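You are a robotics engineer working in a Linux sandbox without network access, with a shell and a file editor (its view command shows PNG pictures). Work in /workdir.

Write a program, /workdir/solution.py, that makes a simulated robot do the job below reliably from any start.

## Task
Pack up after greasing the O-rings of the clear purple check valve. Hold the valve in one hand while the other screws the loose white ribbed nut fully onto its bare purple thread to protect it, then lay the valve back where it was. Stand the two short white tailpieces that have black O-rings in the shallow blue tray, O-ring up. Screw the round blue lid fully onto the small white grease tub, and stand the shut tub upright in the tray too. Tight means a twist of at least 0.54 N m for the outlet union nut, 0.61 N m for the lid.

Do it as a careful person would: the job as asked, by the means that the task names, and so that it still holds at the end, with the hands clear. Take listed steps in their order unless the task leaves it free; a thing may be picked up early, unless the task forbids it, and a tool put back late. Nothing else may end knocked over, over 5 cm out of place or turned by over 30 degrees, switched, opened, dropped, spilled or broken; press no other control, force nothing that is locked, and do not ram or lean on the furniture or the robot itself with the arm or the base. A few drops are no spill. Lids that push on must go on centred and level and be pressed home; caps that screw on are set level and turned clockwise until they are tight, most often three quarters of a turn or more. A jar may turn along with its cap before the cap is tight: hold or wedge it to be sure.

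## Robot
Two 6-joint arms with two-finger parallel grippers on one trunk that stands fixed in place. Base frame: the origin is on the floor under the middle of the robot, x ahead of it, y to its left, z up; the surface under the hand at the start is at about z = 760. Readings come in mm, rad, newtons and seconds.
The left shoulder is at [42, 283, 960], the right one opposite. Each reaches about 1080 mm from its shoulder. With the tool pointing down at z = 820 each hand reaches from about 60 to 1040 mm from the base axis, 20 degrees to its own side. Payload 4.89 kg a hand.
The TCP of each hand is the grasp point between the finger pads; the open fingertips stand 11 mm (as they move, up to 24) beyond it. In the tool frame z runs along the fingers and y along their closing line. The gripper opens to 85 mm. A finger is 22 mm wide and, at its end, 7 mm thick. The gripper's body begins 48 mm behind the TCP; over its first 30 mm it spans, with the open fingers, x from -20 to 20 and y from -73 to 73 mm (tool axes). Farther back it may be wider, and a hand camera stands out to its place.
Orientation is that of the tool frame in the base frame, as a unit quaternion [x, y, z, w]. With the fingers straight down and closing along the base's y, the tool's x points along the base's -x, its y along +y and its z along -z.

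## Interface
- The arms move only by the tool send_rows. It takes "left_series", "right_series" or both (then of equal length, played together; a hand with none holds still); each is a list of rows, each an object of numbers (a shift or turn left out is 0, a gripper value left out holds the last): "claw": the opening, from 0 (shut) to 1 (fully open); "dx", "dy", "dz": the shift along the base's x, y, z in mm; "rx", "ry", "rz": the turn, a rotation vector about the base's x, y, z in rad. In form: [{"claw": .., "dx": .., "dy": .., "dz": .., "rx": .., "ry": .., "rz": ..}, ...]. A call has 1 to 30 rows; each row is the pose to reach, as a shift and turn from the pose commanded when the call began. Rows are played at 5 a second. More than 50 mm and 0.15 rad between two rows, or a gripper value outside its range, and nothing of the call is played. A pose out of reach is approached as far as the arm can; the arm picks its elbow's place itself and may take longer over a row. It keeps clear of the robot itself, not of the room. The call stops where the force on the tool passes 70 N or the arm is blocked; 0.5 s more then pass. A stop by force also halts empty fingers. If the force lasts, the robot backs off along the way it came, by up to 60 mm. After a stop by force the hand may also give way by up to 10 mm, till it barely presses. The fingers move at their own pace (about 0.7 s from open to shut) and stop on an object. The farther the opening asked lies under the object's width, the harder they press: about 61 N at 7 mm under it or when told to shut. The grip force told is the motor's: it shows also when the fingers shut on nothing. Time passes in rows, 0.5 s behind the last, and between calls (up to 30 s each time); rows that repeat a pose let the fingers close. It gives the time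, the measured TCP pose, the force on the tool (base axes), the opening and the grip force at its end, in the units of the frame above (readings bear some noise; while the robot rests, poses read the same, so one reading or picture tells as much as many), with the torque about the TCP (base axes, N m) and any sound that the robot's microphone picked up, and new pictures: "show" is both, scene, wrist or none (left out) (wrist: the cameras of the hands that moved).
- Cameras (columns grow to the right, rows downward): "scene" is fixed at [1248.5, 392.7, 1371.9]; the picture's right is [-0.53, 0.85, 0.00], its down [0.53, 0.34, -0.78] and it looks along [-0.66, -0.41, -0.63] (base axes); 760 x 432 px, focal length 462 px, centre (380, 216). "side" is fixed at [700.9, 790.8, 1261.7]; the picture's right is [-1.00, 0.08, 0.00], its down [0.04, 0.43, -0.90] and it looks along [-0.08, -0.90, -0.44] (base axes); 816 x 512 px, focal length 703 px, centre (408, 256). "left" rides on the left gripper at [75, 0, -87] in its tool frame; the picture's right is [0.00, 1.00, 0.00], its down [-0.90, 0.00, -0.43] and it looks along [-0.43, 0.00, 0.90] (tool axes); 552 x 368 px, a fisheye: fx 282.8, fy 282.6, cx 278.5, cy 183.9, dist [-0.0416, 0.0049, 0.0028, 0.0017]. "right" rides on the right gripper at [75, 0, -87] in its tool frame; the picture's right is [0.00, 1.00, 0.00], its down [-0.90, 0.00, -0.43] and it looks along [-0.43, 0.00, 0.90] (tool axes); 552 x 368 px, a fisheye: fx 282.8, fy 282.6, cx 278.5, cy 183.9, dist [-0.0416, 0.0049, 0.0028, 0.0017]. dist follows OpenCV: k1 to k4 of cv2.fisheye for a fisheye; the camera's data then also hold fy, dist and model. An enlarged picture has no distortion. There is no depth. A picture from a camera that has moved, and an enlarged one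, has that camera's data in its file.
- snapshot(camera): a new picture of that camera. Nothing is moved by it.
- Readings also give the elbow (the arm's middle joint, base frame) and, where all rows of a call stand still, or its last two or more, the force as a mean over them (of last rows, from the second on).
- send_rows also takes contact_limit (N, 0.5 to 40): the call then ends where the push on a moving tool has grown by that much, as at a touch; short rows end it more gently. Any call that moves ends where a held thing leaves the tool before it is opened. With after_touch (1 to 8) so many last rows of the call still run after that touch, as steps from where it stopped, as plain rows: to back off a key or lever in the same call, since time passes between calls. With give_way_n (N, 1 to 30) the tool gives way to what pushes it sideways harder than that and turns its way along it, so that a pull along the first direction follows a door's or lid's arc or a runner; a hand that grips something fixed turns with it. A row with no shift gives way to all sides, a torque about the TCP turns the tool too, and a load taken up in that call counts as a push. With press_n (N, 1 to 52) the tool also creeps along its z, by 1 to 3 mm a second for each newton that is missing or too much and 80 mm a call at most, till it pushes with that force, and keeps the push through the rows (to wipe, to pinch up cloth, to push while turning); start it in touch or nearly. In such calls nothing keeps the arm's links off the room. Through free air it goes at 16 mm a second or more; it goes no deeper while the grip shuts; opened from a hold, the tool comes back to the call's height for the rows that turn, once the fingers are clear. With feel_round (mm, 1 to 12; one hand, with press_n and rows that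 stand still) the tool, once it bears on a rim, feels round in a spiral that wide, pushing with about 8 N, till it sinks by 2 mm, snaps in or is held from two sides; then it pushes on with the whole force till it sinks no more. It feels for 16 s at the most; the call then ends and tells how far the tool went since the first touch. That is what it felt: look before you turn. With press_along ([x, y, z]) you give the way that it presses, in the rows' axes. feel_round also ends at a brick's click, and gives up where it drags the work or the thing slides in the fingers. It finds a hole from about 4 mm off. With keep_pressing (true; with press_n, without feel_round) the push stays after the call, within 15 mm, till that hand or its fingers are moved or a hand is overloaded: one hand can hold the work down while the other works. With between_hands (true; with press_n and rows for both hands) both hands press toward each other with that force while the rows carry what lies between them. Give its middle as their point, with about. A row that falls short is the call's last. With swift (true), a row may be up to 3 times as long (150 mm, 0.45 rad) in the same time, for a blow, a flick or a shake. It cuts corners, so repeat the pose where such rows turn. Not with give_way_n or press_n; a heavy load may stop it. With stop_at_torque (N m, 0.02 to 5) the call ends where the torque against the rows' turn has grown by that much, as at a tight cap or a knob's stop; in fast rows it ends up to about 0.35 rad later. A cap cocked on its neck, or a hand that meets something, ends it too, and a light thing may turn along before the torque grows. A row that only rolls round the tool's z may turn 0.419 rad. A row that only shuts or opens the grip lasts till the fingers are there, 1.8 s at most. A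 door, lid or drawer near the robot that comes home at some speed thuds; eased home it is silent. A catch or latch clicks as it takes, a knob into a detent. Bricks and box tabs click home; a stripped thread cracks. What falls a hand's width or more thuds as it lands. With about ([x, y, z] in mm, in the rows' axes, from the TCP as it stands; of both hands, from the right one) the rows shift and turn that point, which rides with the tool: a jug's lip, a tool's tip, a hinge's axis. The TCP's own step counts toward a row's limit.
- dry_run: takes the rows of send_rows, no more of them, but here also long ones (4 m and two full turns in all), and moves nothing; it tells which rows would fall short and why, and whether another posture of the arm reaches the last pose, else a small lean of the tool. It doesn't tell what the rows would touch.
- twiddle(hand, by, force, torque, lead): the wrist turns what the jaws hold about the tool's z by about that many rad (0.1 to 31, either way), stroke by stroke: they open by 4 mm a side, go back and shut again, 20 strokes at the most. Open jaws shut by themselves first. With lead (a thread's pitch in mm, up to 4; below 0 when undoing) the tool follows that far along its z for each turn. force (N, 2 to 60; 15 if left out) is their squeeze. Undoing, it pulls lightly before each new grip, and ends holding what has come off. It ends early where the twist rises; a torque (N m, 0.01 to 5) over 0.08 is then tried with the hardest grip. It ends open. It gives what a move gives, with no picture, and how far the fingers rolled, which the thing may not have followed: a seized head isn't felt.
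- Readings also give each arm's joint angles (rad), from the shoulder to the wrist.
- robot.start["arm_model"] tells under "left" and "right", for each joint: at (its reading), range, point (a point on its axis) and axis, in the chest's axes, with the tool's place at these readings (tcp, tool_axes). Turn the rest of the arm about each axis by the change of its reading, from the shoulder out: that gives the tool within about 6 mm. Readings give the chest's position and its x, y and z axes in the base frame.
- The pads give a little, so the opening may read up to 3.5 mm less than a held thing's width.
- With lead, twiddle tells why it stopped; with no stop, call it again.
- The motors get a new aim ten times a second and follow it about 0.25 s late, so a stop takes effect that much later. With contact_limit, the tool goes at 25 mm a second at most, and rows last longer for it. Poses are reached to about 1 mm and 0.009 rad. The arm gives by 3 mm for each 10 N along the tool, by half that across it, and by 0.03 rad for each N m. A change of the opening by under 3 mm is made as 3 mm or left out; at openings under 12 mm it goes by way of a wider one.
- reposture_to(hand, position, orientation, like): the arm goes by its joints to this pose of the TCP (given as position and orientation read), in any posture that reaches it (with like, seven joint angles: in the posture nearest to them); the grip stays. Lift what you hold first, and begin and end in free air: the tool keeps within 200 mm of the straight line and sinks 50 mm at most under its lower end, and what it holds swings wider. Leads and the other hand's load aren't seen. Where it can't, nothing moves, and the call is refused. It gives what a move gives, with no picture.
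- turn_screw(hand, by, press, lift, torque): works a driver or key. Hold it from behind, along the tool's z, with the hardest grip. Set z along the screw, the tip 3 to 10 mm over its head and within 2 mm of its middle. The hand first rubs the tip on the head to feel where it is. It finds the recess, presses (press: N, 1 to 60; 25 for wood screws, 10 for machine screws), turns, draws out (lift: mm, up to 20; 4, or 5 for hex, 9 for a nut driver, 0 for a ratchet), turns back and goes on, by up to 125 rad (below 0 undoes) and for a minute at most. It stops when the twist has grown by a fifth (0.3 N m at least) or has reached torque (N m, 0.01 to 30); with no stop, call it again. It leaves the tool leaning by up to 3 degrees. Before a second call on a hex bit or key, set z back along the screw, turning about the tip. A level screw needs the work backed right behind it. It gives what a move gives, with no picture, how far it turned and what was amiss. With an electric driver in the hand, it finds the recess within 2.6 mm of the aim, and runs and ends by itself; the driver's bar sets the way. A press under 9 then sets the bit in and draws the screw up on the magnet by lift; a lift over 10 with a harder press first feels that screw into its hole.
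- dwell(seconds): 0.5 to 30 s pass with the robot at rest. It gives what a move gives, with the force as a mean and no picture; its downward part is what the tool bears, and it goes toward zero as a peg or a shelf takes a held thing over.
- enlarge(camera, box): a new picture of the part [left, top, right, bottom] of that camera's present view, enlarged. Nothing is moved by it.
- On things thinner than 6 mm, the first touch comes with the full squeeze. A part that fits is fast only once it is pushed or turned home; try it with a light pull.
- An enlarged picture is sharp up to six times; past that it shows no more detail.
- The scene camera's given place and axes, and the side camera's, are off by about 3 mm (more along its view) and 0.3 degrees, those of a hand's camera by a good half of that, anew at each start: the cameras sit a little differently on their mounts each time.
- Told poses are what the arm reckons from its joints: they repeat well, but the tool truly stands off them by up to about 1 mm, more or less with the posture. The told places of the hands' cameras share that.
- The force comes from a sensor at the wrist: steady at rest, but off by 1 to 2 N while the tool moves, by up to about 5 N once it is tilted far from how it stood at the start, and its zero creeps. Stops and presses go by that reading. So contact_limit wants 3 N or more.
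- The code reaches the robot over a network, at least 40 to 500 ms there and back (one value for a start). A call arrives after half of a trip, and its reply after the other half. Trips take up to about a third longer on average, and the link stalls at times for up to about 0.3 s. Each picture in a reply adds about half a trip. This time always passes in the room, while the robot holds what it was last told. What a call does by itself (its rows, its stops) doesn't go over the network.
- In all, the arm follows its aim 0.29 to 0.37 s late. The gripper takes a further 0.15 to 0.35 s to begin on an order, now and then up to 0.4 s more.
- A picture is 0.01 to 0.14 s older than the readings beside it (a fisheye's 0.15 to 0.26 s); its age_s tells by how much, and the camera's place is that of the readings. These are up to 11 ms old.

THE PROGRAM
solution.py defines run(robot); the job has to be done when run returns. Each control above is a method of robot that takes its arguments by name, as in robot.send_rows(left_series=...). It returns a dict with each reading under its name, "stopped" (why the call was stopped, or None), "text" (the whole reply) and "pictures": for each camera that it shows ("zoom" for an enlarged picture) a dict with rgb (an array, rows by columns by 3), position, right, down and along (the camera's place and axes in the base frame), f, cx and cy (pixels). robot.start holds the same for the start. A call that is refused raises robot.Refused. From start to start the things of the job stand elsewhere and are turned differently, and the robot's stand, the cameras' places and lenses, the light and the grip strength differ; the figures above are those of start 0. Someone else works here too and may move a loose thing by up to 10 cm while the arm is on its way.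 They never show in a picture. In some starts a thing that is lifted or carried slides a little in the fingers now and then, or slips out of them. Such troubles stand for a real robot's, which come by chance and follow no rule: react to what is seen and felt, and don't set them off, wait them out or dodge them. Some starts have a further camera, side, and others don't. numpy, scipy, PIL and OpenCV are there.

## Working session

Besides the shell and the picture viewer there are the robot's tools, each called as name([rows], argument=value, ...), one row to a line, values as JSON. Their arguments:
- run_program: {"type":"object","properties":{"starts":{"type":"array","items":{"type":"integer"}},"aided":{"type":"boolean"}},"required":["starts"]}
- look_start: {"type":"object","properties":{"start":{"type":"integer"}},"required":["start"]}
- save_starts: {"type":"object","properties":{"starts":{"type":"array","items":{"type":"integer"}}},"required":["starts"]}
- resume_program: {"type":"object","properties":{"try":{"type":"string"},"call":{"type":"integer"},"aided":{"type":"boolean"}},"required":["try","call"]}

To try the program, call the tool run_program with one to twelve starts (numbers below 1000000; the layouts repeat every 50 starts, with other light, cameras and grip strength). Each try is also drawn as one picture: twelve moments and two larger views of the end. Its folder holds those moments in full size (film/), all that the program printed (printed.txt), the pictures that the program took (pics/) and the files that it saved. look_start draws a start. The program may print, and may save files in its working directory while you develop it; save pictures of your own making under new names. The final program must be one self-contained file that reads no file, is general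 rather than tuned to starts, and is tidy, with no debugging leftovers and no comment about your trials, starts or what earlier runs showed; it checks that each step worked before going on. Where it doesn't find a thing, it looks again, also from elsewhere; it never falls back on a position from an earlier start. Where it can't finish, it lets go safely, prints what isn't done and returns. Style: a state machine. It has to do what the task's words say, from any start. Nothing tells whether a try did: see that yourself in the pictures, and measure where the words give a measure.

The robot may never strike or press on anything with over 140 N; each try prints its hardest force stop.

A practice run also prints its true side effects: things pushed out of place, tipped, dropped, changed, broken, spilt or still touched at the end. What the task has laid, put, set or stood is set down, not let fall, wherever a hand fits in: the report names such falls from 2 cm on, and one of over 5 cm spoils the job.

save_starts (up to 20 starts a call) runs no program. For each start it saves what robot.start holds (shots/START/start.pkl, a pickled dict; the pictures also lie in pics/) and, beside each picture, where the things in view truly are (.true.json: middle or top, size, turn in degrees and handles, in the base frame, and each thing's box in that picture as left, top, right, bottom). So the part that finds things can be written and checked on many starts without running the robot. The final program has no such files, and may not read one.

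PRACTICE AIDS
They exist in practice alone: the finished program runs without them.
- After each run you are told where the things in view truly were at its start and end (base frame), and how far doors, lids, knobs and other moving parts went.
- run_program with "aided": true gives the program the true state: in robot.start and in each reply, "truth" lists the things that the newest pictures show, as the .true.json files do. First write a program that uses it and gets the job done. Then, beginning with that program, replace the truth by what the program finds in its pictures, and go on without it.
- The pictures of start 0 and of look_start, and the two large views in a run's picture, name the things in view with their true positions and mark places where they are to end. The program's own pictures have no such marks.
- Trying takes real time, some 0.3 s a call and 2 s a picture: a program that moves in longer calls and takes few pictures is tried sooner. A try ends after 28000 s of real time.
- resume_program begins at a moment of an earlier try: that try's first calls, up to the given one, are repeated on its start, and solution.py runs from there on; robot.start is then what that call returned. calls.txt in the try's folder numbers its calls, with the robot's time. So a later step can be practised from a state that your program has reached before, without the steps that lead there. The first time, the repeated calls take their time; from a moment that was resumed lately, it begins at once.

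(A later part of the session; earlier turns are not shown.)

run_program(starts=[1503,1517,1556,1572,709,1861,1912,1954,1968,1983], aided=true)

```text
start 1503: the program ran to its end; ended at 505 s after 232 calls; force stops 0; side effects: none; picture: runs/028_start1503/film.png
truly, at the start (base frame, mm): clear check valve middle [691.0, -54.0, 791.0], turned 111.0 degrees; outlet tailpiece middle [820.0, -184.0, 776.0], turned 45.0 degrees; parts tray top [938.0, 42.0, 764.0], turned -83.0 degrees; inlet tailpiece middle [707.0, 99.0, 776.0], turned 45.0 degrees; grease tub middle [634.0, 205.0, 781.0], turned 132.0 degrees; desk sign back leaf middle [756.0, 212.0, 807.0], turned to 0.0 degrees (shut -20.0, open 0.0); inlet union nut middle [634.0, -76.0, 791.0], turned -69.0 degrees; red desk sign middle [766.0, 194.0, 807.0], turned 29.0 degrees; lid middle [587.0, 120.0, 767.0], turned 45.0 degrees; inlet o-ring middle [707.0, 99.0, 791.0], turned 45.0 degrees; gauge needle middle [892.0, 523.0, 876.0], turned to -0.0 degrees (shut 0.0, open 240.0); outlet o-ring middle [820.0, -184.0, 791.0], turned 45.0 degrees; long pipe stub middle [892.0, 396.0, 777.0], turned -134.0 degrees
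truly, at the end (base frame, mm): clear check valve middle [692.0, -53.0, 791.0], turned 111.0 degrees; outlet tailpiece middle [962.0, 59.0, 780.0], turned 65.0 degrees; parts tray top [938.0, 42.0, 764.0], turned -83.0 degrees; inlet tailpiece middle [908.0, 88.0, 780.0], turned 34.0 degrees; grease tub middle [926.0, -1.0, 785.0], turned -27.0 degrees; desk sign back leaf middle [756.0, 212.0, 807.0], turned to 0.0 degrees (shut -20.0, open 0.0); inlet union nut middle [635.0, -76.0, 791.0], turned -69.0 degrees; red desk sign middle [766.0, 194.0, 807.0], turned 29.0 degrees
truly, parts that move: desk sign back leaf turns from -20 (shut) to 0 (open) degrees: 0 at the start, 0 to 0 on the way, 0 at the end; gauge needle turns from 0 (shut) to 240 (open) degrees: -0 at the start, -0 to -0 on the way, -0 at the end; valve flap turns from 0 (shut) to 50 (open) degrees: -0 at the start, -0 to -0 on the way, -0 at the end
the nut is tight at 0.85 N m
the lid is tight at 0.90 N m
done: the valve is capped and back; the tailpieces and the shut tub stand in the tray
END t 505.2 calls 232 cpu 41.3

start 1517: the program ran to its end; ended at 451 s after 228 calls; force stops 0; side effects: none; picture: runs/028_start1517/film.png
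truly, at the start (base frame, mm): clear check valve middle [691.0, -54.0, 791.0], turned 111.0 degrees; outlet tailpiece middle [820.0, -184.0, 776.0], turned 45.0 degrees; parts tray top [955.0, 53.0, 764.0], turned 66.0 degrees; inlet tailpiece middle [707.0, 99.0, 776.0], turned 45.0 degrees; grease tub middle [477.0, 196.0, 781.0], turned -147.0 degrees; desk sign back leaf middle [756.0, 212.0, 807.0], turned to 0.0 degrees (shut -20.0, open 0.0); red desk sign middle [766.0, 194.0, 807.0], turned 29.0 degrees; long pipe stub middle [892.0, 396.0, 777.0], turned -134.0 degrees; inlet union nut middle [634.0, -76.0, 791.0], turned -69.0 degrees; inlet o-ring middle [707.0, 99.0, 791.0], turned 45.0 degrees; tester bleed button middle [967.0, 532.0, 840.0], slid to -0.0 (shut 0.0, open 4.0); wooden dowel middle [955.0, 283.0, 764.0], turned 51.0 degrees; lid middle [587.0, 120.0, 767.0], turned 45.0 degrees; leak tester middle [946.0, 539.0, 835.0], turned 45.0 degrees; tester pump plunger middle [969.0, 598.0, 881.0], slid to -0.0 (shut 0.0, open 25.0); outlet o-ring middle [820.0, -184.0, 791.0], turned 45.0 degrees
truly, at the end (base frame, mm): clear check valve middle [694.0, -56.0, 791.0], turned 111.0 degrees; outlet tailpiece middle [912.0, 17.0, 780.0], turned 55.0 degrees; parts tray top [955.0, 53.0, 764.0], turned 66.0 degrees; inlet tailpiece middle [974.0, 28.0, 780.0], turned -45.0 degrees; grease tub middle [960.0, 96.0, 785.0], turned 87.0 degrees; desk sign back leaf middle [756.0, 212.0, 807.0], turned to 0.0 degrees (shut -20.0, open 0.0); inlet union nut middle [637.0, -78.0, 791.0], turned -69.0 degrees; red desk sign middle [766.0, 194.0, 807.0], turned 29.0 degrees
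truly, parts that move: desk sign back leaf turns from -20 (shut) to 0 (open) degrees: 0 at the start, 0 to 0 on the way, 0 at the end; tester bleed button slides from 0 (shut) to 4 (open) mm: -0 at the start, -0 to -0 on the way, -0 at the end; tester pump plunger slides from 0 (shut) to 25 (open) mm: -0 at the start, -0 to -0 on the way, -0 at the end; gauge needle turns from 0 (shut) to 240 (open) degrees: -0 at the start, -0 to -0 on the way, -0 at the end; valve flap turns from 0 (shut) to 50 (open) degrees: -0 at the start, -0 to -0 on the way, -0 at the end
the nut is tight at 0.83 N m
the lid is tight at 0.90 N m
done: the valve is capped and back; the tailpieces and the shut tub stand in the tray
END t 451.4 calls 228 cpu 38.8

start 1556: the program ran to its end; ended at 608 s after 295 calls; force stops 0; side effects: none; picture: runs/028_start1556/film.png
truly, at the start (base frame, mm): clear check valve middle [762.0, -54.0, 791.0], turned 111.0 degrees; outlet tailpiece middle [891.0, -184.0, 776.0], turned 45.0 degrees; parts tray top [1032.0, 46.0, 764.0], turned -17.0 degrees; inlet tailpiece middle [778.0, 99.0, 776.0], turned 45.0 degrees; grease tub middle [483.0, -19.0, 781.0], turned 116.0 degrees; lid middle [658.0, 120.0, 767.0], turned 45.0 degrees; desk sign back leaf middle [827.0, 212.0, 807.0], turned to 0.0 degrees (shut -20.0, open 0.0); inlet o-ring middle [778.0, 99.0, 791.0], turned 45.0 degrees; red desk sign middle [837.0, 194.0, 807.0], turned 29.0 degrees; inlet union nut middle [704.0, -76.0, 791.0], turned -69.0 degrees; outlet o-ring middle [891.0, -184.0, 791.0], turned 45.0 degrees
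truly, at the end (base frame, mm): clear check valve middle [762.0, -57.0, 791.0], turned 111.0 degrees; outlet tailpiece middle [988.0, 93.0, 780.0], turned 115.0 degrees; parts tray top [1032.0, 46.0, 764.0], turned -17.0 degrees; inlet tailpiece middle [976.0, 34.0, 780.0], turned -55.0 degrees; grease tub middle [1039.0, 56.0, 785.0], turned 90.0 degrees; inlet union nut middle [705.0, -79.0, 791.0], turned -69.0 degrees; desk sign back leaf middle [827.0, 212.0, 807.0], turned to 0.0 degrees (shut -20.0, open 0.0)
truly, parts that move: desk sign back leaf turns from -20 (shut) to 0 (open) degrees: 0 at the start, 0 to 0 on the way, 0 at the end; valve flap turns from 0 (shut) to 50 (open) degrees: -0 at the start, -0 to -0 on the way, -0 at the end
the nut is tight at 0.85 N m
take_lid: the lid slipped out of the left hand
put_down: the lid did not come to rest where it should
the lid is tight at 0.93 N m
done: the valve is capped and back; the tailpieces and the shut tub stand in the tray
END t 608.1 calls 295 cpu 52.0

start 1572: the program ran to its end; ended at 922 s after 415 calls; force stops 0; side effects: none; picture: runs/028_start1572/film.png
truly, at the start (base frame, mm): clear check valve middle [691.0, -54.0, 791.0], turned 111.0 degrees; outlet tailpiece middle [820.0, -184.0, 776.0], turned 45.0 degrees; parts tray top [937.0, 94.0, 764.0], turned 46.0 degrees; inlet tailpiece middle [707.0, 99.0, 776.0], turned 45.0 degrees; grease tub middle [450.0, -120.0, 781.0], turned -58.0 degrees; desk sign back leaf middle [756.0, 212.0, 807.0], turned to 0.0 degrees (shut -20.0, open 0.0); red desk sign middle [766.0, 194.0, 807.0], turned 29.0 degrees; lid middle [587.0, 120.0, 767.0], turned 45.0 degrees; inlet o-ring middle [707.0, 99.0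, 791.0], turned 45.0 degrees; inlet union nut middle [634.0, -76.0, 791.0], turned -69.0 degrees; long pipe stub middle [892.0, 396.0, 777.0], turned -134.0 degrees; blue parts tray middle [937.0, 94.0, 770.0], turned 46.0 degrees; wooden dowel middle [955.0, 283.0, 764.0], turned 51.0 degrees; outlet o-ring middle [820.0, -184.0, 791.0], turned 45.0 degrees
truly, at the end (base frame, mm): clear check valve middle [690.0, -61.0, 791.0], turned 112.0 degrees; outlet tailpiece middle [883.0, 76.0, 780.0], turned 36.0 degrees; parts tray top [937.0, 94.0, 764.0], turned 46.0 degrees; inlet tailpiece middle [944.0, 66.0, 780.0], turned -47.0 degrees; grease tub middle [954.0, 135.0, 785.0], turned -34.0 degrees; inlet union nut middle [633.0, -83.0, 791.0], turned -68.0 degrees; desk sign back leaf middle [756.0, 212.0, 807.0], turned to 0.0 degrees (shut -20.0, open 0.0); red desk sign middle [766.0, 194.0, 807.0], turned 29.0 degrees
truly, parts that move: desk sign back leaf turns from -20 (shut) to 0 (open) degrees: 0 at the start, 0 to 0 on the way, 0 at the end; gauge needle turns from 0 (shut) to 240 (open) degrees: -0 at the start, -0 to -0 on the way, -0 at the end; valve flap turns from 0 (shut) to 50 (open) degrees: -0 at the start, -0 to -0 on the way, -0 at the end
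the nut is tight at 0.88 N m
take_lid: the lid has slid too deep between the fingers
take_lid: the lid slipped out of the right hand
put_down: the lid did not come to rest where it should
put_down: the lid did not come to rest where it should
put_down: the lid did not come to rest where it should
put_down: the lid did not come to rest where it should
put_down: the lid did not come to rest where it should
the lid is tight at 0.93 N m
stow: the tub slipped out of the left hand
done: the valve is capped and back; the tailpieces and the shut tub stand in the tray
END t 921.7 calls 415 cpu 110.8

start 709: the program ran to its end; ended at 701 s after 188 calls; force stops 0; side effects: outlet nut on the floor; picture: runs/028_start709/film.png
truly, at the start (base frame, mm): clear check valve middle [655.0, -89.0, 791.0], turned 111.0 degrees; outlet tailpiece middle [785.0, -219.0, 776.0], turned 45.0 degrees; parts tray top [895.0, 1.0, 764.0], turned -46.0 degrees; inlet tailpiece middle [672.0, 63.0, 776.0], turned 45.0 degrees; grease tub middle [486.0, -35.0, 781.0], turned 25.0 degrees; inlet union nut middle [598.0, -111.0, 791.0], turned -69.0 degrees; desk sign back leaf middle [721.0, 177.0, 807.0], turned to 0.0 degrees (shut -20.0, open 0.0); red desk sign middle [731.0, 159.0, 807.0], turned 29.0 degrees; outlet o-ring middle [785.0, -219.0, 791.0], turned 45.0 degrees; inlet o-ring middle [672.0, 63.0, 791.0], turned 45.0 degrees; lid middle [552.0, 85.0, 767.0], turned 45.0 degrees; outlet union nut middle [827.0, -120.0, 774.0], turned 45.0 degrees; long pipe stub middle [856.0, 361.0, 777.0], turned -134.0 degrees; wooden dowel middle [919.0, 247.0, 764.0], turned 51.0 degrees
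truly, at the end (base frame, mm): clear check valve middle [646.0, -94.0, 791.0], turned 111.0 degrees; outlet tailpiece middle [785.0, -219.0, 776.0], turned 45.0 degrees; parts tray top [895.0, 1.0, 764.0], turned -46.0 degrees; inlet tailpiece middle [672.0, 63.0, 776.0], turned 45.0 degrees; grease tub middle [486.0, -35.0, 781.0], turned 25.0 degrees; inlet union nut middle [589.0, -116.0, 791.0], turned -69.0 degrees; lid middle [552.0, 85.0, 767.0], turned 45.0 degrees; desk sign back leaf middle [721.0, 177.0, 807.0], turned to 0.0 degrees (shut -20.0, open 0.0); valve flap middle [630.0, -100.0, 791.0], turned to -0.0 degrees (shut 0.0, open 50.0); red desk sign middle [731.0, 159.0, 807.0], turned 29.0 degrees; inlet o-ring middle [672.0, 63.0, 791.0], turned 45.0 degrees; outlet o-ring middle [785.0, -219.0, 791.0], turned 45.0 degrees; gauge needle middle [856.0, 487.0, 876.0], turned to -0.0 degrees (shut 0.0, open 240.0)
truly, parts that move: desk sign back leaf turns from -20 (shut) to 0 (open) degrees: 0 at the start, 0 to 0 on the way, 0 at the end; tester bleed button slides from 0 (shut) to 4 (open) mm: -0 at the start, -0 to -0 on the way, -0 at the end; gauge needle turns from 0 (shut) to 240 (open) degrees: -0 at the start, -0 to -0 on the way, -0 at the end; valve flap turns from 0 (shut) to 50 (open) degrees: -0 at the start, -0 to -0 on the way, -0 at the end
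take_nut: the nut slipped out of the right hand
not found: nut
not done: screw the nut tight; lay the valve back; stand both tailpieces in the tray; screw the lid tight; stand the tub in the tray
END t 700.8 calls 188 cpu 214.2

start 1861: the program ran to its end; ended at 617 s after 277 calls; force stops 0; side effects: none; picture: runs/028_start1861/film.png
truly, at the start (base frame, mm): clear check valve middle [726.0, -18.0, 791.0], turned 111.0 degrees; outlet tailpiece middle [856.0, -148.0, 776.0], turned 45.0 degrees; parts tray top [964.0, 127.0, 764.0], turned -124.0 degrees; inlet tailpiece middle [742.0, 134.0, 776.0], turned 45.0 degrees; grease tub middle [375.0, 52.0, 781.0], turned -95.0 degrees; inlet union nut middle [669.0, -40.0, 791.0], turned -69.0 degrees; lid middle [622.0, 156.0, 767.0], turned 45.0 degrees; outlet o-ring middle [856.0, -148.0, 791.0], turned 45.0 degrees; desk sign back leaf middle [792.0, 248.0, 807.0], turned to 0.0 degrees (shut -20.0, open 0.0); red desk sign middle [802.0, 230.0, 807.0], turned 29.0 degrees; inlet o-ring middle [742.0, 134.0, 791.0], turned 45.0 degrees; outlet union nut middle [898.0, -49.0, 774.0], turned 45.0 degrees
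truly, at the end (base frame, mm): clear check valve middle [725.0, -19.0, 791.0], turned 111.0 degrees; outlet tailpiece middle [976.0, 98.0, 780.0], turned 65.0 degrees; parts tray top [964.0, 127.0, 764.0], turned -124.0 degrees; inlet tailpiece middle [913.0, 99.0, 780.0], turned 85.0 degrees; grease tub middle [973.0, 167.0, 785.0], turned 153.0 degrees; desk sign back leaf middle [792.0, 248.0, 807.0], turned to 0.0 degrees (shut -20.0, open 0.0); red desk sign middle [802.0, 230.0, 807.0], turned 29.0 degrees; inlet union nut middle [668.0, -40.0, 791.0], turned -69.0 degrees
truly, parts that move: desk sign back leaf turns from -20 (shut) to 0 (open) degrees: 0 at the start, 0 to 0 on the way, 0 at the end; valve flap turns from 0 (shut) to 50 (open) degrees: -0 at the start, -0 to -0 on the way, -0 at the end; gauge needle turns from 0 (shut) to 240 (open) degrees: -0 at the start, -0 to -0 on the way, -0 at the end
the nut is tight at 0.82 N m
take_lid: injected
the lid is tight at 0.90 N m
done: the valve is capped and back; the tailpieces and the shut tub stand in the tray
END t 616.5 calls 277 cpu 61.1

start 1912: the program ran to its end; ended at 558 s after 276 calls; force stops 0; side effects: none; picture: runs/028_start1912/film.png
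truly, at the start (base frame, mm): clear check valve middle [762.0, -54.0, 791.0], turned 111.0 degrees; outlet tailpiece middle [891.0, -184.0, 776.0], turned 45.0 degrees; parts tray top [988.0, 68.0, 764.0], turned -41.0 degrees; inlet tailpiece middle [778.0, 99.0, 776.0], turned 45.0 degrees; grease tub middle [508.0, -79.0, 781.0], turned 18.0 degrees; lid middle [658.0, 120.0, 767.0], turned 45.0 degrees; inlet o-ring middle [778.0, 99.0, 791.0], turned 45.0 degrees; desk sign back leaf middle [827.0, 212.0, 807.0], turned to 0.0 degrees (shut -20.0, open 0.0); inlet union nut middle [704.0, -76.0, 791.0], turned -69.0 degrees; red desk sign middle [837.0, 194.0, 807.0], turned 29.0 degrees; outlet o-ring middle [891.0, -184.0, 791.0], turned 45.0 degrees
truly, at the end (base frame, mm): clear check valve middle [765.0, -51.0, 791.0], turned 111.0 degrees; outlet tailpiece middle [988.0, 104.0, 780.0], turned 126.0 degrees; parts tray top [988.0, 68.0, 764.0], turned -41.0 degrees; inlet tailpiece middle [929.0, 80.0, 780.0], turned -86.0 degrees; grease tub middle [1006.0, 36.0, 785.0], turned -75.0 degrees; inlet union nut middle [708.0, -73.0, 792.0], turned -69.0 degrees; desk sign back leaf middle [827.0, 212.0, 807.0], turned to 0.0 degrees (shut -20.0, open 0.0)
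truly, parts that move: desk sign back leaf turns from -20 (shut) to 0 (open) degrees: 0 at the start, 0 to 0 on the way, 0 at the end; valve flap turns from 0 (shut) to 50 (open) degrees: -0 at the start, -0 to -0 on the way, -0 at the end; white ball valve handle turns from 90 (shut) to 0 (open) degrees: 0 at the start, 0 to 0 on the way, 0 at the end
the nut is tight at 0.83 N m
take_lid: injected
the lid is tight at 0.93 N m
done: the valve is capped and back; the tailpieces and the shut tub stand in the tray
END t 558.2 calls 276 cpu 61.1

start 1954: the program ran to its end; ended at 752 s after 329 calls; force stops 0; side effects: none; picture: runs/028_start1954/film.png
truly, at the start (base frame, mm): clear check valve middle [726.0, -19.0, 791.0], turned 111.0 degrees; outlet tailpiece middle [856.0, -149.0, 776.0], turned 45.0 degrees; parts tray top [973.0, 89.0, 764.0], turned -168.0 degrees; inlet tailpiece middle [742.0, 134.0, 776.0], turned 45.0 degrees; grease tub middle [542.0, -11.0, 781.0], turned -113.0 degrees; desk sign back leaf middle [792.0, 247.0, 807.0], turned to 0.0 degrees (shut -20.0, open 0.0); red desk sign middle [802.0, 230.0, 807.0], turned 29.0 degrees; inlet o-ring middle [742.0, 134.0, 791.0], turned 45.0 degrees; lid middle [622.0, 155.0, 767.0], turned 45.0 degrees; long pipe stub middle [927.0, 432.0, 777.0], turned -134.0 degrees; wooden dowel middle [990.0, 318.0, 764.0], turned 51.0 degrees; inlet union nut middle [669.0, -40.0, 791.0], turned -69.0 degrees; tester bleed button middle [1003.0, 567.0, 840.0], slid to -0.0 (shut 0.0, open 4.0); outlet o-ring middle [856.0, -149.0, 791.0], turned 45.0 degrees; leak tester middle [981.0, 574.0, 835.0], turned 45.0 degrees; tester pump plunger middle [1004.0, 633.0,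 881.0], slid to -0.0 (shut 0.0, open 25.0)
truly, at the end (base frame, mm): clear check valve middle [726.0, -17.0, 791.0], turned 111.0 degrees; outlet tailpiece middle [916.0, 105.0, 780.0], turned 75.0 degrees; parts tray top [973.0, 89.0, 764.0], turned -168.0 degrees; inlet tailpiece middle [953.0, 56.0, 780.0], turned -75.0 degrees; grease tub middle [998.0, 110.0, 785.0], turned -164.0 degrees; desk sign back leaf middle [792.0, 247.0, 807.0], turned to 0.0 degrees (shut -20.0, open 0.0); red desk sign middle [802.0, 230.0, 807.0], turned 29.0 degrees; inlet union nut middle [669.0, -39.0, 791.0], turned -69.0 degrees
truly, parts that move: desk sign back leaf turns from -20 (shut) to 0 (open) degrees: 0 at the start, 0 to 0 on the way, 0 at the end; tester bleed button slides from 0 (shut) to 4 (open) mm: -0 at the start, -0 to -0 on the way, -0 at the end; tester pump plunger slides from 0 (shut) to 25 (open) mm: -0 at the start, -0 to -0 on the way, -0 at the end; valve flap turns from 0 (shut) to 50 (open) degrees: -0 at the start, -0 to -0 on the way, -0 at the end
the nut is tight at 0.83 N m
take_lid: the lid slipped out of the left hand
the lid is tight at 0.93 N m
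done: the valve is capped and back; the tailpieces and the shut tub stand in the tray
END t 751.9 calls 329 cpu 70.3

start 1968: the program ran to its end; ended at 694 s after 312 calls; force stops 0; side effects: none; picture: runs/028_start1968/film.png
truly, at the start (base frame, mm): clear check valve middle [655.0, -89.0, 791.0], turned 111.0 degrees; outlet tailpiece middle [785.0, -219.0, 776.0], turned 45.0 degrees; parts tray top [858.0, 27.0, 764.0], turned 123.0 degrees; inlet tailpiece middle [672.0, 63.0, 776.0], turned 45.0 degrees; grease tub middle [368.0, -104.0, 781.0], turned -149.0 degrees; lid middle [552.0, 85.0, 767.0], turned 45.0 degrees; inlet o-ring middle [672.0, 63.0, 791.0], turned 45.0 degrees; desk sign back leaf middle [721.0, 177.0, 807.0], turned to 0.0 degrees (shut -20.0, open 0.0); red desk sign middle [731.0, 159.0, 807.0], turned 29.0 degrees; outlet o-ring middle [785.0, -219.0, 791.0], turned 45.0 degrees; inlet union nut middle [598.0, -111.0, 791.0], turned -69.0 degrees; outlet union nut middle [827.0, -120.0, 774.0], turned 45.0 degrees; blue parts tray middle [858.0, 27.0, 770.0], turned 123.0 degrees
truly, at the end (base frame, mm): clear check valve middle [657.0, -90.0, 791.0], turned 111.0 degrees; outlet tailpiece middle [807.0, 57.0, 780.0], turned 5.0 degrees; parts tray top [858.0, 27.0, 764.0], turned 123.0 degrees; inlet tailpiece middle [867.0, 61.0, 780.0], turned 105.0 degrees; grease tub middle [867.0, -9.0, 785.0], turned 104.0 degrees; inlet union nut middle [600.0, -112.0, 791.0], turned -69.0 degrees; desk sign back leaf middle [721.0, 177.0, 807.0], turned to 0.0 degrees (shut -20.0, open 0.0); red desk sign middle [731.0, 159.0, 807.0], turned 29.0 degrees; outlet union nut middle [714.0, -67.0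, 792.0], turned 111.0 degrees; gauge needle middle [856.0, 487.0, 876.0], turned to -0.0 degrees (shut 0.0, open 240.0)
truly, parts that move: desk sign back leaf turns from -20 (shut) to 0 (open) degrees: 0 at the start, 0 to 0 on the way, 0 at the end; gauge needle turns from 0 (shut) to 240 (open) degrees: -0 at the start, -0 to -0 on the way, -0 at the end; valve flap turns from 0 (shut) to 50 (open) degrees: -0 at the start, -0 to -0 on the way, -0 at the end; tester bleed button slides from 0 (shut) to 4 (open) mm: -0 at the start, -0 to -0 on the way, -0 at the end
the nut is tight at 0.90 N m
take_lid: the lid slipped out of the left hand
the lid is tight at 0.90 N m
done: the valve is capped and back; the tailpieces and the shut tub stand in the tray
END t 694.1 calls 312 cpu 64.6

start 1983: the program ran to its end; ended at 790 s after 350 calls; force stops 0; side effects: none; picture: runs/028_start1983/film.png
truly, at the start (base frame, mm): clear check valve middle [726.0, -19.0, 791.0], turned 111.0 degrees; outlet tailpiece middle [856.0, -149.0, 776.0], turned 45.0 degrees; parts tray top [956.0, 92.0, 764.0], turned 130.0 degrees; inlet tailpiece middle [742.0, 134.0, 776.0], turned 45.0 degrees; grease tub middle [532.0, -131.0, 781.0], turned -146.0 degrees; lid middle [622.0, 155.0, 767.0], turned 45.0 degrees; inlet o-ring middle [742.0, 134.0, 791.0], turned 45.0 degrees; desk sign back leaf middle [792.0, 247.0, 807.0], turned to 0.0 degrees (shut -20.0, open 0.0); red desk sign middle [802.0, 230.0, 807.0], turned 29.0 degrees; inlet union nut middle [669.0, -40.0, 791.0], turned -69.0 degrees; outlet o-ring middle [856.0, -149.0, 791.0], turned 45.0 degrees; outlet union nut middle [898.0, -50.0, 774.0], turned 45.0 degrees
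truly, at the end (base frame, mm): clear check valve middle [725.0, -21.0, 791.0], turned 111.0 degrees; outlet tailpiece middle [903.0, 116.0, 780.0], turned 115.0 degrees; parts tray top [956.0, 92.0, 764.0], turned 130.0 degrees; inlet tailpiece middle [963.0, 124.0, 780.0], turned 25.0 degrees; grease tub middle [970.0, 53.0, 785.0], turned 124.0 degrees; desk sign back leaf middle [792.0, 247.0, 807.0], turned to 0.0 degrees (shut -20.0, open 0.0); red desk sign middle [802.0, 230.0, 807.0], turned 29.0 degrees; inlet union nut middle [668.0, -44.0, 791.0], turned -69.0 degrees
truly, parts that move: desk sign back leaf turns from -20 (shut) to 0 (open) degrees: 0 at the start, 0 to 0 on the way, 0 at the end; valve flap turns from 0 (shut) to 50 (open) degrees: -0 at the start, -0 to -0 on the way, -0 at the end; gauge needle turns from 0 (shut) to 240 (open) degrees: -0 at the start, -0 to -0 on the way, -0 at the end; white ball valve handle turns from 90 (shut) to 0 (open) degrees: 0 at the start, 0 to 0 on the way, 0 at the end
the nut is tight at 0.83 N m
take_lid: the lid slipped out of the left hand
the lid is tight at 0.92 N m
done: the valve is capped and back; the tailpieces and the shut tub stand in the tray
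END t 789.5 calls 350 cpu 80.6
```

```bash
cd /workdir && for r in 1556 1572; do echo "=== $r"; grep -nE "INJECT|ONNECK|ANY| ! |^== |~ lid|HELD lid|set_down|put_aside" runs/028_start$r/log.txt | cut -c1-230 | sed -n '/take_lid/,$p' | head -75; done
```

```text
=== 1556
349:== take_lid  #164
361:      ~ lid [657.0, 121.0, 795.0] yaw 45.0 tilt 0 in left [-1.6, -0.5, 14.3]
365:      ~ lid [528.0, -78.0, 858.0] yaw 156.0 tilt 0 in left [-1.7, 0.2, 15.2]
369:      ~ lid [540.0, 29.0, 858.0] yaw -114.0 tilt 1 in left [-1.9, -0.2, 15.0]
371:      ~ lid [434.0, 39.0, 858.0] yaw -23.0 tilt 0 in left [-1.7, 0.1, 14.5]
376:   HELD lid guess [435.0, 37.9, 850.5] -> [434.58, 39.75, 849.68] z [-0.003, -0.006, 1.0] support 0.97 TRUE [434.0, 39.0, 858.0] yaw -23.0 tilt 0
378:      ~ lid [484.0, -20.0, 841.0] yaw -23.0 tilt 0 in left [-1.6, 0.3, 15.3]
380:      ~ lid [484.0, -19.0, 819.0] yaw -23.0 tilt 0 in left [-1.7, -0.6, 14.8]
383:INJECT slip lid [484.2, -19.7, 809.8] [-0.0, -0.01, 1.0]
385:      ~ lid [483.0, -19.0, 802.0] yaw -31.0 tilt 0 in left [-3.1, 0.5, 30.7]
390:      ~ lid [487.0, -15.0, 802.0] yaw -30.0 tilt 0 in left [-3.7, -5.2, 31.1]
391: ! set_cap: the lid slipped out of the left hand
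392: ! take_lid: the lid slipped out of the left hand
393:== recover  #184
397:   ONNECK lid top neck [484.0, -19.3, 803.0] -> [488.67, -15.25, 794.06] z [-0.015, 0.013, 1.0] support 0.97 TRUE [487.0, -15.0, 802.0] yaw -30.0 tilt 0
401:   HELD lid top guess [488.7, -15.2, 794.1] -> [488.82, -14.34, 793.9] z [-0.011, -0.005, 1.0] support 0.98 TRUE [487.0, -15.0, 802.0] yaw -30.0 tilt 0
405:      ~ lid [489.0, -15.0, 802.0] yaw -30.0 tilt 0 in left [0.8, -0.3, 14.1]
410:      ~ lid [489.0, -15.0, 842.0] yaw -30.0 tilt 0 in left [0.8, -0.3, 14.5]
412:== put_down  #192
413: - put_aside ['left'] #192
416:      ~ lid [599.0, 45.0, 822.0] yaw -20.0 tilt 0 in left [0.8, -0.3, 14.4]
418:   HELD lid guess [598.7, 45.6, 814.2] -> [600.08, 43.01, 815.99] z [0.001, -0.118, 0.993] support 0.83 TRUE [599.0, 45.0, 823.0] yaw -20.0 tilt 0
419: - set_down ['left', ''] #194
422:      ~ lid [599.0, 49.0, 823.0] yaw -19.0 tilt 6 in left [1.0, 0.0, 13.4]
425:      ~ lid [599.0, 48.0, 804.0] yaw -19.0 tilt 6 in left [1.0, -0.5, 14.3]
428:      ~ lid [599.0, 49.0, 822.0] yaw -19.0 tilt 7 in left [0.9, 0.3, 14.2]
429: ! set_down: the lid did not come to rest where it should
430: ! put_aside: the lid did not come to rest where it should
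431: ! put_down: the lid did not come to rest where it should
432:== recover  #197
435:      ~ lid [599.0, 49.0, 863.0] yaw -19.0 tilt 7 in left [1.1, 0.1, 13.6]
436:== survey  #198
440:      ~ lid [468.0, 330.0, 1026.0] yaw -112.0 tilt 0 in left [1.2, -0.5, 14.3]
446:      ~ lid [420.0, 89.0, 1015.0] yaw -112.0 tilt 1 in left [0.9, -0.4, 14.4]
450:      ~ lid [718.0, 171.0, 1016.0] yaw -128.0 tilt 0 in left [1.4, -0.1, 13.9]
455:      ~ lid [469.0, 330.0, 1026.0] yaw -112.0 tilt 1 in left [0.9, 0.7, 13.7]
464:   HELD lid top guess [467.5, 328.9, 1019.7] -> [470.99, 328.98, 1018.49] z [-0.023, 0.012, 1.0] support 0.94 TRUE [469.0, 329.0, 1026.0] yaw -112.0 tilt 1
470:== put_down  #212
471: - put_aside ['left'] #212
474:      ~ lid [636.0, 260.0, 854.0] yaw -122.0 tilt 2 in left [0.8, 0.7, 14.1]
477: - set_down ['left', ''] #214
481:      ~ lid [637.0, 259.0, 804.0] yaw -122.0 tilt 3 in left [0.7, 0.2, 14.3]
485:      ~ lid [636.0, 258.0, 802.0] yaw -121.0 tilt 0 in left [1.6, -0.8, 15.1]
490:== take_tub  #221
503:      ~ lid [637.0, 259.0, 831.0] yaw -121.0 tilt 0 in left [1.0, 0.5, 9.5]
504:== hold_tub  #228
507:      ~ lid [620.0, 19.0, 1020.0] yaw -15.0 tilt 0 in left [0.9, -0.1, 9.9]
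513:      ~ lid [621.0, 21.0, 1020.0] yaw -15.0 tilt 2 in left [0.8, -0.4, 9.7]
516:== screw_lid  #234
520:      ~ lid [621.0, 20.0, 1018.0] yaw -71.0 tilt 1 in left [1.5, -0.1, 9.8] in right [-28.9, 0.5, 1.7]
584:   HELD lid top guess [620.3, 19.5, 1005.5] -> [619.27, 18.75, 1004.12] z [-0.019, -0.006, 1.0] support 0.94 TRUE [619.0, 19.0, 1016.0] yaw 83.0 tilt 3
589:== put_down  #261
590: - put_aside ['left'] #261
593:      ~ lid [557.0, -70.0, 858.0] yaw 73.0 tilt 2 in left [1.1, -0.2, 9.4]
596: - set_down ['left', ''] #263
600:      ~ lid [558.0, -71.0, 808.0] yaw 73.0 tilt 0 in left [1.3, -0.2, 9.4]
603:      ~ lid [558.0, -71.0, 799.0] yaw 73.0 tilt 0 in left [1.9, 0.3, 9.8]
609:== stow  #270
623:      ~ lid [558.0, -71.0, 827.0] yaw 73.0 tilt 0 in left [-4.8, 0.4, 16.2]
626:      ~ lid [817.0, 16.0, 894.0] yaw -91.0 tilt 71 in left [-5.6, 0.2, 15.5]
629:      ~ lid [1017.0, 73.0, 895.0] yaw 43.0 tilt 0 in left [-5.1, 0.5, 16.2]
634:      ~ lid [1040.0, 56.0, 858.0] yaw 43.0 tilt 0 in left [-4.7, -0.8, 15.4]
637: - set_down ['left', ''] #282
641:      ~ lid [1039.0, 56.0, 809.0] yaw 43.0 tilt 0 in left [-4.9, -0.0, 15.8]
644:      ~ lid [1039.0, 56.0, 803.0] yaw 43.0 tilt 0 in left [-5.1, 0.3, 16.0]
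650:== inspect  #289
664:== finish  #295
=== 1572
319:== take_lid  #147
331:      ~ lid [589.0, 121.0, 794.0] yaw 45.0 tilt 0 in left [2.0, 0.1, 15.7]
335:      ~ lid [485.0, -174.0, 861.0] yaw -136.0 tilt 1 in left [2.4, -0.5, 12.0]
339:      ~ lid [486.0, -185.0, 860.0] yaw -137.0 tilt 1 in left [2.0, 0.2, 12.3]
343:      ~ lid [512.0, -84.0, 867.0] yaw -48.0 tilt 1 in left [1.7, 0.5, 6.1]
345:      ~ lid [411.0, -58.0, 868.0] yaw 42.0 tilt 1 in left [1.5, -0.1, 5.7]
350:   HELD lid guess [410.3, -56.9, 850.7] -> [410.47, -57.26, 859.98] z [0.004, -0.017, 1.0] support 0.93 TRUE [411.0, -58.0, 868.0] yaw 42.0 tilt 1
351: ! set_cap: the lid has slid too deep between the fingers
352: ! take_lid: the lid has slid too deep between the fingers
353:== recover  #162
356:      ~ lid [411.0, -58.0, 908.0] yaw 42.0 tilt 1 in left [1.6, -0.2, 5.6]
358:== put_down  #163
359: - put_aside ['left'] #163
361:      ~ lid [401.0, 2.0, 823.0] yaw 42.0 tilt 1 in left [2.2, -0.1, 5.5]
363:   HELD lid guess [400.2, 3.3, 814.8] -> [399.94, 3.45, 814.77] z [0.008, -0.008, 1.0] support 0.94 TRUE [400.0, 2.0, 823.0] yaw 42.0 tilt 1
364: - set_down ['left', ''] #165
366:      ~ lid [401.0, 2.0, 829.0] yaw 42.0 tilt 0 in left [2.4, -0.0, 6.2]
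368:      ~ lid [400.0, 2.0, 780.0] yaw 42.0 tilt 0 in left [1.1, 0.5, 6.0]
370:      ~ lid [400.0, 2.0, 775.0] yaw 42.0 tilt 0 in left [1.2, 0.4, 6.3]
372:      ~ lid [401.0, 0.0, 767.0] yaw 42.0 tilt 0 in left [3.2, 0.6, 14.4]
386:   ANY lid place [400.9, 0.3, 760.0] -> mid [401.0, 0.3, 767.1] z [0.0, 0.0, 1.0] support 0.96 hits 201 cpu 13.7 TRUE [401.0, 0.0, 767.0] yaw 42.0 tilt 0
388:== take_lid  #179
401:      ~ lid [401.0, 0.0, 795.0] yaw 42.0 tilt 0 in right [0.5, 0.5, 14.7]
405:      ~ lid [524.0, -113.0, 858.0] yaw 11.0 tilt 1 in right [0.2, 0.4, 15.1]
409:      ~ lid [444.0, -47.0, 858.0] yaw 101.0 tilt 0 in right [0.4, 0.7, 14.7]
411:      ~ lid [374.0, -128.0, 858.0] yaw -171.0 tilt 0 in right [-1.2, 0.1, 15.2]
416:   HELD lid guess [375.1, -127.8, 850.4] -> [375.25, -128.37, 851.59] z [-0.015, 0.002, 1.0] support 0.89 TRUE [374.0, -128.0, 858.0] yaw -171.0 tilt 0
418:      ~ lid [450.0, -121.0, 839.0] yaw -171.0 tilt 1 in right [-0.7, 0.4, 15.4]
420:      ~ lid [450.0, -122.0, 818.0] yaw -171.0 tilt 1 in right [-0.7, -0.0, 14.6]
423:INJECT slip lid [450.9, -121.2, 811.0] [-0.0, 0.0, 1.0]
425:      ~ lid [450.0, -120.0, 802.0] yaw -170.0 tilt 0 in right [-0.7, -1.2, 30.7]
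430:      ~ lid [448.0, -114.0, 802.0] yaw -169.0 tilt 0 in right [-1.6, -6.7, 31.7]
431: ! set_cap: the lid slipped out of the right hand
432: ! take_lid: the lid slipped out of the right hand
433:== recover  #200
437:   ONNECK lid top neck [450.4, -121.1, 803.0] -> [448.9, -114.51, 794.2] z [0.006, 0.008, 1.0] support 0.94 TRUE [448.0, -114.0, 802.0] yaw -169.0 tilt 0
441:   HELD lid top guess [448.9, -114.5, 794.2] -> [448.71, -114.3, 794.3] z [0.023, -0.012, 1.0] support 0.98 TRUE [448.0, -114.0, 802.0] yaw -169.0 tilt 0
448:      ~ lid [448.0, -114.0, 834.0] yaw -169.0 tilt 0 in right [-1.3, 0.4, 22.1]
450:== put_down  #208
451: - put_aside ['right'] #208
454:      ~ lid [510.0, -4.0, 816.0] yaw -159.0 tilt 0 in right [-0.8, 0.2, 22.1]
456:   HELD lid guess [510.4, -4.0, 815.4] -> [510.88, -5.46, 808.68] z [0.125, -0.092, 0.988] support 0.81 TRUE [509.0, -4.0, 816.0] yaw -159.0 tilt 0
457: - set_down ['right', ''] #210
460:      ~ lid [508.0, -3.0, 822.0] yaw -159.0 tilt 9 in right [-1.0, 0.7, 22.5]
463:      ~ lid [508.0, -3.0, 805.0] yaw -159.0 tilt 9 in right [-1.2, 0.9, 22.5]
466:      ~ lid [508.0, -4.0, 821.0] yaw -159.0 tilt 8 in right [-0.6, 0.4, 22.8]
467: ! set_down: the lid did not come to rest where it should
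468: ! put_aside: the lid did not come to rest where it should
469: ! put_down: the lid did not come to rest where it should
470:== recover  #213
473:      ~ lid [508.0, -4.0, 861.0] yaw -159.0 tilt 8 in right [-0.7, 0.4, 22.6]
474:== survey  #214
479:      ~ lid [470.0, -329.0, 1018.0] yaw 53.0 tilt 0 in right [0.1, 0.5, 22.3]
490:      ~ lid [420.0, -90.0, 1008.0] yaw 54.0 tilt 0 in right [-0.4, 0.0, 22.0]
494:      ~ lid [720.0, -170.0, 1007.0] yaw 71.0 tilt 0 in right [0.2, 0.1, 22.9]
499:      ~ lid [470.0, -330.0, 1018.0] yaw 54.0 tilt 0 in right [-0.2, -0.2, 22.1]
507:== put_down  #227
508: - put_aside ['right'] #227
511:      ~ lid [649.0, -269.0, 821.0] yaw 64.0 tilt 9 in right [-0.3, 0.4, 22.9]
513:   HELD lid guess [647.2, -269.7, 814.7] -> [646.94, -270.33, 814.56] z [-0.003, 0.004, 1.0] support 0.83 TRUE [649.0, -269.0, 821.0] yaw 64.0 tilt 9
514: - set_down ['right', ''] #229
518:      ~ lid [649.0, -269.0, 805.0] yaw 64.0 tilt 9 in right [0.2, -0.0, 22.6]
521:      ~ lid [649.0, -269.0, 822.0] yaw 64.0 tilt 9 in right [0.1, -0.2, 22.2]
522: ! set_down: the lid did not come to rest where it should
523: ! put_aside: the lid did not come to rest where it should
524: ! put_down: the lid did not come to rest where it should
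525:== recover  #232
528:      ~ lid [649.0, -269.0, 862.0] yaw 64.0 tilt 9 in right [-0.4, -0.2, 22.6]
529:== survey  #233
534:      ~ lid [470.0, -330.0, 1017.0] yaw 54.0 tilt 1 in right [0.1, 0.6, 22.2]
545:      ~ lid [419.0, -90.0, 1008.0] yaw 53.0 tilt 0 in right [0.5, -0.2, 22.2]
549:      ~ lid [720.0, -170.0, 1007.0] yaw 71.0 tilt 1 in right [0.1, 0.0, 22.6]
554:      ~ lid [470.0, -330.0, 1018.0] yaw 54.0 tilt 0 in right [0.6, 0.7, 22.3]
562:== put_down  #246
563: - put_aside ['right'] #246
```

```bash
cd /workdir && for r in 1503 1517 709 1954 1968 1983; do echo "=== $r"; grep -nE -A3 "INJECT" runs/028_start$r/log.txt | cut -c1-200; grep -E "ONNECK|ANY" runs/028_start$r/log.txt | cut -c1-220; done
```

```text
=== 1503
86:INJECT slip nut [603.5, -21.2, 1048.9] [0.0, 0.01, 1.0]
87-   #45 t=112.8 R n=2  p=[600.1, -21.6, 1071.1] F=[0.2, -0.8, -0.1] T=[0.11, 0.04, 0.02] o=85.0 g=0.1 j6=-2.854 
88-      ~ outlet union nut [602.0, -21.0, 1050.0] yaw -149.0 tilt 1 in left [-60.6, 0.4, 1.7] in right [2.1, -0.4, 21.1]
89-   #46 t=115.1 L n=0 {'seconds': 1.5} p=[600.1, -20.4, 989.5] F=[-6.7, 2.5, -1.9] T=[0.09, 0.18, 0.35] o=60.5 g=51.1 j6=0.002 
=== 1517
84:INJECT slip nut [600.3, -22.5, 1048.2] [0.02, -0.01, 1.0]
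85-   #43 t=98.8 R n=2  p=[600.8, -22.7, 1071.2] F=[-0.1, 0.7, 0.0] T=[-0.09, -0.01, -0.03] o=85.1 g=0.0 j6=-2.852 
86-      ~ outlet union nut [601.0, -21.0, 1050.0] yaw -148.0 tilt 1 in left [-59.8, -0.2, 0.7] in right [0.8, -1.4, 21.2]
87-   #44 t=100.9 L n=0 {'seconds': 1.5} p=[600.2, -20.3, 990.2] F=[0.5, -3.4, -2.4] T=[-0.03, -0.11, 0.36] o=60.4 g=42.3 j6=0.0 
=== 709
74:INJECT slip nut [542.8, -57.7, 1089.5] [-0.0, 0.0, 1.0]
75-   #38 t=107.9 R n=2  p=[542.7, -57.7, 1111.7] F=[0.3, -0.8, 0.2] T=[0.12, 0.04, 0.01] o=85.0 g=0.1 j6=-2.81 ['heard: thud']
76-   #39 t=110.3 L n=0 {'seconds': 1.5} p=[620.4, -50.0, 990.1] F=[0.2, 1.0, 1.8] T=[0.32, 0.47, -0.18] o=60.5 g=37.5 j6=0.002 ['heard: thud, thud']
77-   #39 t=110.3 R n=0 {'seconds': 1.5} p=[542.7, -57.7, 1111.7] F=[0.0, -0.6, -0.1] T=[0.09, -0.01, 0.01] o=85.0 g=0.0 j6=-2.81 ['heard: thud, thud']
   ANY nut place [542.9, -57.7, 760.0] -> mid [524.1, -46.0, 788.7] z [-0.87, 0.5, 0.0] support 0.17 hits 61 cpu 12.4 TRUE [540.0, -58.0, 1104.0] yaw -151.0 tilt 0
   ANY nut place [736.0, 112.0, 760.0] -> mid [723.9, 124.3, 791.3] z [1.0, -0.07, 0.06] support 0.19 hits 68 cpu 15.7 TRUE [540.0, -58.0, 1104.0] yaw -151.0 tilt 0
   ANY nut place [1072.0, -116.0, 760.0] -> mid [1108.3, -136.4, 770.6] z [0.47, -0.48, 0.74] support 0.18 hits 74 cpu 8.4 TRUE [540.0, -58.0, 1104.0] yaw -151.0 tilt 0
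   ANY nut place [1064.0, -252.0, 760.0] -> mid [1064.6, -242.7, 789.5] z [0.75, -0.66, 0.04] support 0.15 hits 61 cpu 12.9 TRUE [540.0, -58.0, 1104.0] yaw -151.0 tilt 0
   ANY nut place [708.0, 120.0, 760.0] -> mid [702.3, 133.1, 791.9] z [0.71, 0.7, -0.02] support 0.21 hits 89 cpu 12.8 TRUE [540.0, -58.0, 1104.0] yaw -151.0 tilt 0
   ANY nut place [764.0, 212.0, 760.0] -> mid [758.1, 196.8, 789.7] z [-0.49, 0.87, -0.03] support 0.20 hits 85 cpu 13.8 TRUE [540.0, -58.0, 1104.0] yaw -151.0 tilt 0
   ANY nut place [720.0, 228.0, 760.0] -> mid [707.3, 208.9, 775.0] z [0.51, -0.04, 0.86] support 0.15 hits 64 cpu 9.3 TRUE [540.0, -58.0, 1104.0] yaw -151.0 tilt 0
   ANY nut place [1068.0, -292.0, 760.0] -> mid [1056.9, -291.8, 783.0] z [-0.26, -0.28, 0.92] support 0.12 hits 50 cpu 12.8 TRUE [540.0, -58.0, 1104.0] yaw -151.0 tilt 0
   ANY nut place [712.0, 98.0, 760.0] -> mid [702.6, 104.7, 794.1] z [0.59, -0.8, -0.04] support 0.15 hits 49 cpu 12.9 TRUE [540.0, -58.0, 1104.0] yaw -151.0 tilt 0
   ANY nut place [1056.0, -408.0, 760.0] -> mid [1045.0, -395.3, 793.9] z [-1.0, 0.0, -0.04] support 0.13 hits 56 cpu 9.9 TRUE [540.0, -58.0, 1104.0] yaw -151.0 tilt 0
   ANY nut place [1096.0, -240.0, 760.0] -> mid [1089.6, -237.1, 778.2] z [-0.2, 0.24, 0.95] support 0.12 hits 52 cpu 8.2 TRUE [540.0, -58.0, 1104.0] yaw -151.0 tilt 0
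   ANY nut place [284.0, 0.0, 760.0] -> mid [268.5, 17.1, 780.0] z [-0.65, 0.64, 0.42] support 0.18 hits 74 cpu 7.4 TRUE [540.0, -58.0, 1104.0] yaw -151.0 tilt 0
   ANY nut place [1000.0, -216.0, 760.0] -> mid [1011.5, -238.7, 776.8] z [0.58, -0.58, 0.56] support 0.18 hits 76 cpu 11.3 TRUE [540.0, -58.0, 1104.0] yaw -151.0 tilt 0
=== 1954
377:INJECT slip lid [553.0, 0.8, 810.2] [-0.0, 0.0, 1.0]
378-   #182 t=409.2 L n=2  p=[555.5, -1.9, 833.1] F=[-0.4, 0.5, 0.5] T=[-0.04, -0.08, -0.03] o=85.1 g=0.0 j6=2.831 
379-   #183 t=411.4 L n=0 {'seconds': 1.5} p=[555.5, -1.9, 833.1] F=[-0.5, 0.2, 0.6] T=[0.0, -0.07, -0.03] o=85.1 g=0.0 j6=2.831 
380-   #183 t=411.4 R n=0 {'seconds': 1.5} p=[470.0, -329.7, 1040.6] F=[0.8, 0.7, -0.6] T=[-0.12, 0.13, 0.0] o=85.1 g=0.0 j6=-0.11 
   ONNECK lid top neck [542.5, -9.8, 803.0] -> [542.46, -9.79, 803.0] z [0.0, 0.0, 1.0] support 0.00 TRUE [554.0, 0.0, 818.0] yaw 39.0 tilt 0
   ANY lid place [608.0, 54.0, 760.0] -> mid [609.3, 54.6, 767.4] z [0.0, 0.0, -1.0] support 0.96 hits 374 cpu 10.4 TRUE [554.0, 0.0, 818.0] yaw 39.0 tilt 0
   ANY lid place [625.7, 87.8, 760.0] -> mid [625.0, 89.4, 787.4] z [-0.19, -0.98, 0.01] support 0.92 hits 307 cpu 5.0 TRUE [625.0, 88.0, 787.0] yaw -11.0 tilt 90
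   ANY lid place [620.6, 95.4, 760.0] -> mid [621.2, 96.0, 767.2] z [0.0, 0.0, 1.0] support 0.96 hits 201 cpu 2.9 TRUE [621.0, 95.0, 767.0] yaw -21.0 tilt 0
=== 1968
351:INJECT slip lid [362.5, -90.9, 811.5] [0.01, -0.0, 1.0]
352-   #166 t=362.5 L n=2  p=[362.8, -91.5, 835.1] F=[-0.1, -0.4, -0.4] T=[0.05, -0.06, -0.02] o=85.1 g=0.1 j6=2.845 
353-      ~ lid [338.0, -26.0, 767.0] yaw -119.0 tilt 180
354-   #167 t=364.8 L n=0 {'seconds': 1.5} p=[362.8, -91.5, 835.1] F=[0.1, -0.3, -0.2] T=[0.03, -0.03, -0.02] o=85.1 g=0.0 j6=2.845 
   ONNECK lid top neck [369.2, -103.8, 803.0] -> [365.43, -107.54, 811.12] z [0.02, 0.044, 0.999] support 0.17 TRUE [338.0, -26.0, 767.0] yaw -119.0 tilt 180
   ANY lid place [338.0, -26.0, 760.0] -> mid [337.8, -25.7, 767.0] z [0.0, 0.0, -1.0] support 0.96 hits 376 cpu 10.7 TRUE [338.0, -26.0, 767.0] yaw -119.0 tilt 180
   ANY lid place [405.6, 24.6, 760.0] -> mid [410.1, 16.9, 786.7] z [-0.93, -0.36, 0.0] support 0.95 hits 255 cpu 4.7 TRUE [409.0, 17.0, 787.0] yaw -69.0 tilt 90
   ANY lid place [404.0, 21.7, 760.0] -> mid [403.9, 22.2, 766.9] z [0.0, 0.0, 1.0] support 0.95 hits 200 cpu 3.1 TRUE [403.0, 22.0, 767.0] yaw -124.0 tilt 0
=== 1983
394:INJECT slip lid [534.2, -123.4, 811.2] [0.0, -0.01, 1.0]
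395-   #183 t=395.2 L n=2  p=[534.6, -124.0, 834.0] F=[-0.2, -0.3, 0.3] T=[0.02, -0.05, 0.0] o=85.2 g=0.1 j6=2.84 
396-      ~ lid [545.0, -46.0, 767.0] yaw 103.0 tilt 180
397-   #184 t=397.3 L n=0 {'seconds': 1.5} p=[534.6, -124.0, 834.0] F=[-0.2, -0.5, 0.5] T=[0.05, -0.04, 0.0] o=85.2 g=0.1 j6=2.84 
   ONNECK lid top neck [532.7, -131.2, 803.0] -> [532.68, -131.24, 803.0] z [0.0, 0.0, 1.0] support 0.00 TRUE [545.0, -46.0, 767.0] yaw 103.0 tilt 180
   ANY lid place [542.0, -48.0, 760.0] -> mid [545.0, -45.3, 766.5] z [0.0, 0.0, -1.0] support 0.97 hits 377 cpu 10.7 TRUE [545.0, -46.0, 767.0] yaw 103.0 tilt 180
   ANY lid place [536.8, 2.2, 760.0] -> mid [562.6, -12.3, 767.0] z [0.0, 0.0, -1.0] support 0.96 hits 373 cpu 4.6 TRUE [562.0, -12.0, 767.0] yaw -14.0 tilt 180
   ANY lid place [549.3, 5.9, 760.0] -> mid [551.0, 7.2, 787.5] z [0.36, -0.93, 0.01] support 0.94 hits 248 cpu 4.4 TRUE [550.0, 7.0, 787.0] yaw 21.0 tilt 90
   ANY lid place [546.8, 2.3, 760.0] -> mid [546.4, 2.1, 766.8] z [0.0, 0.0, 1.0] support 0.95 hits 199 cpu 3.7 TRUE [546.0, 2.0, 767.0] yaw 2.0 tilt 0
```

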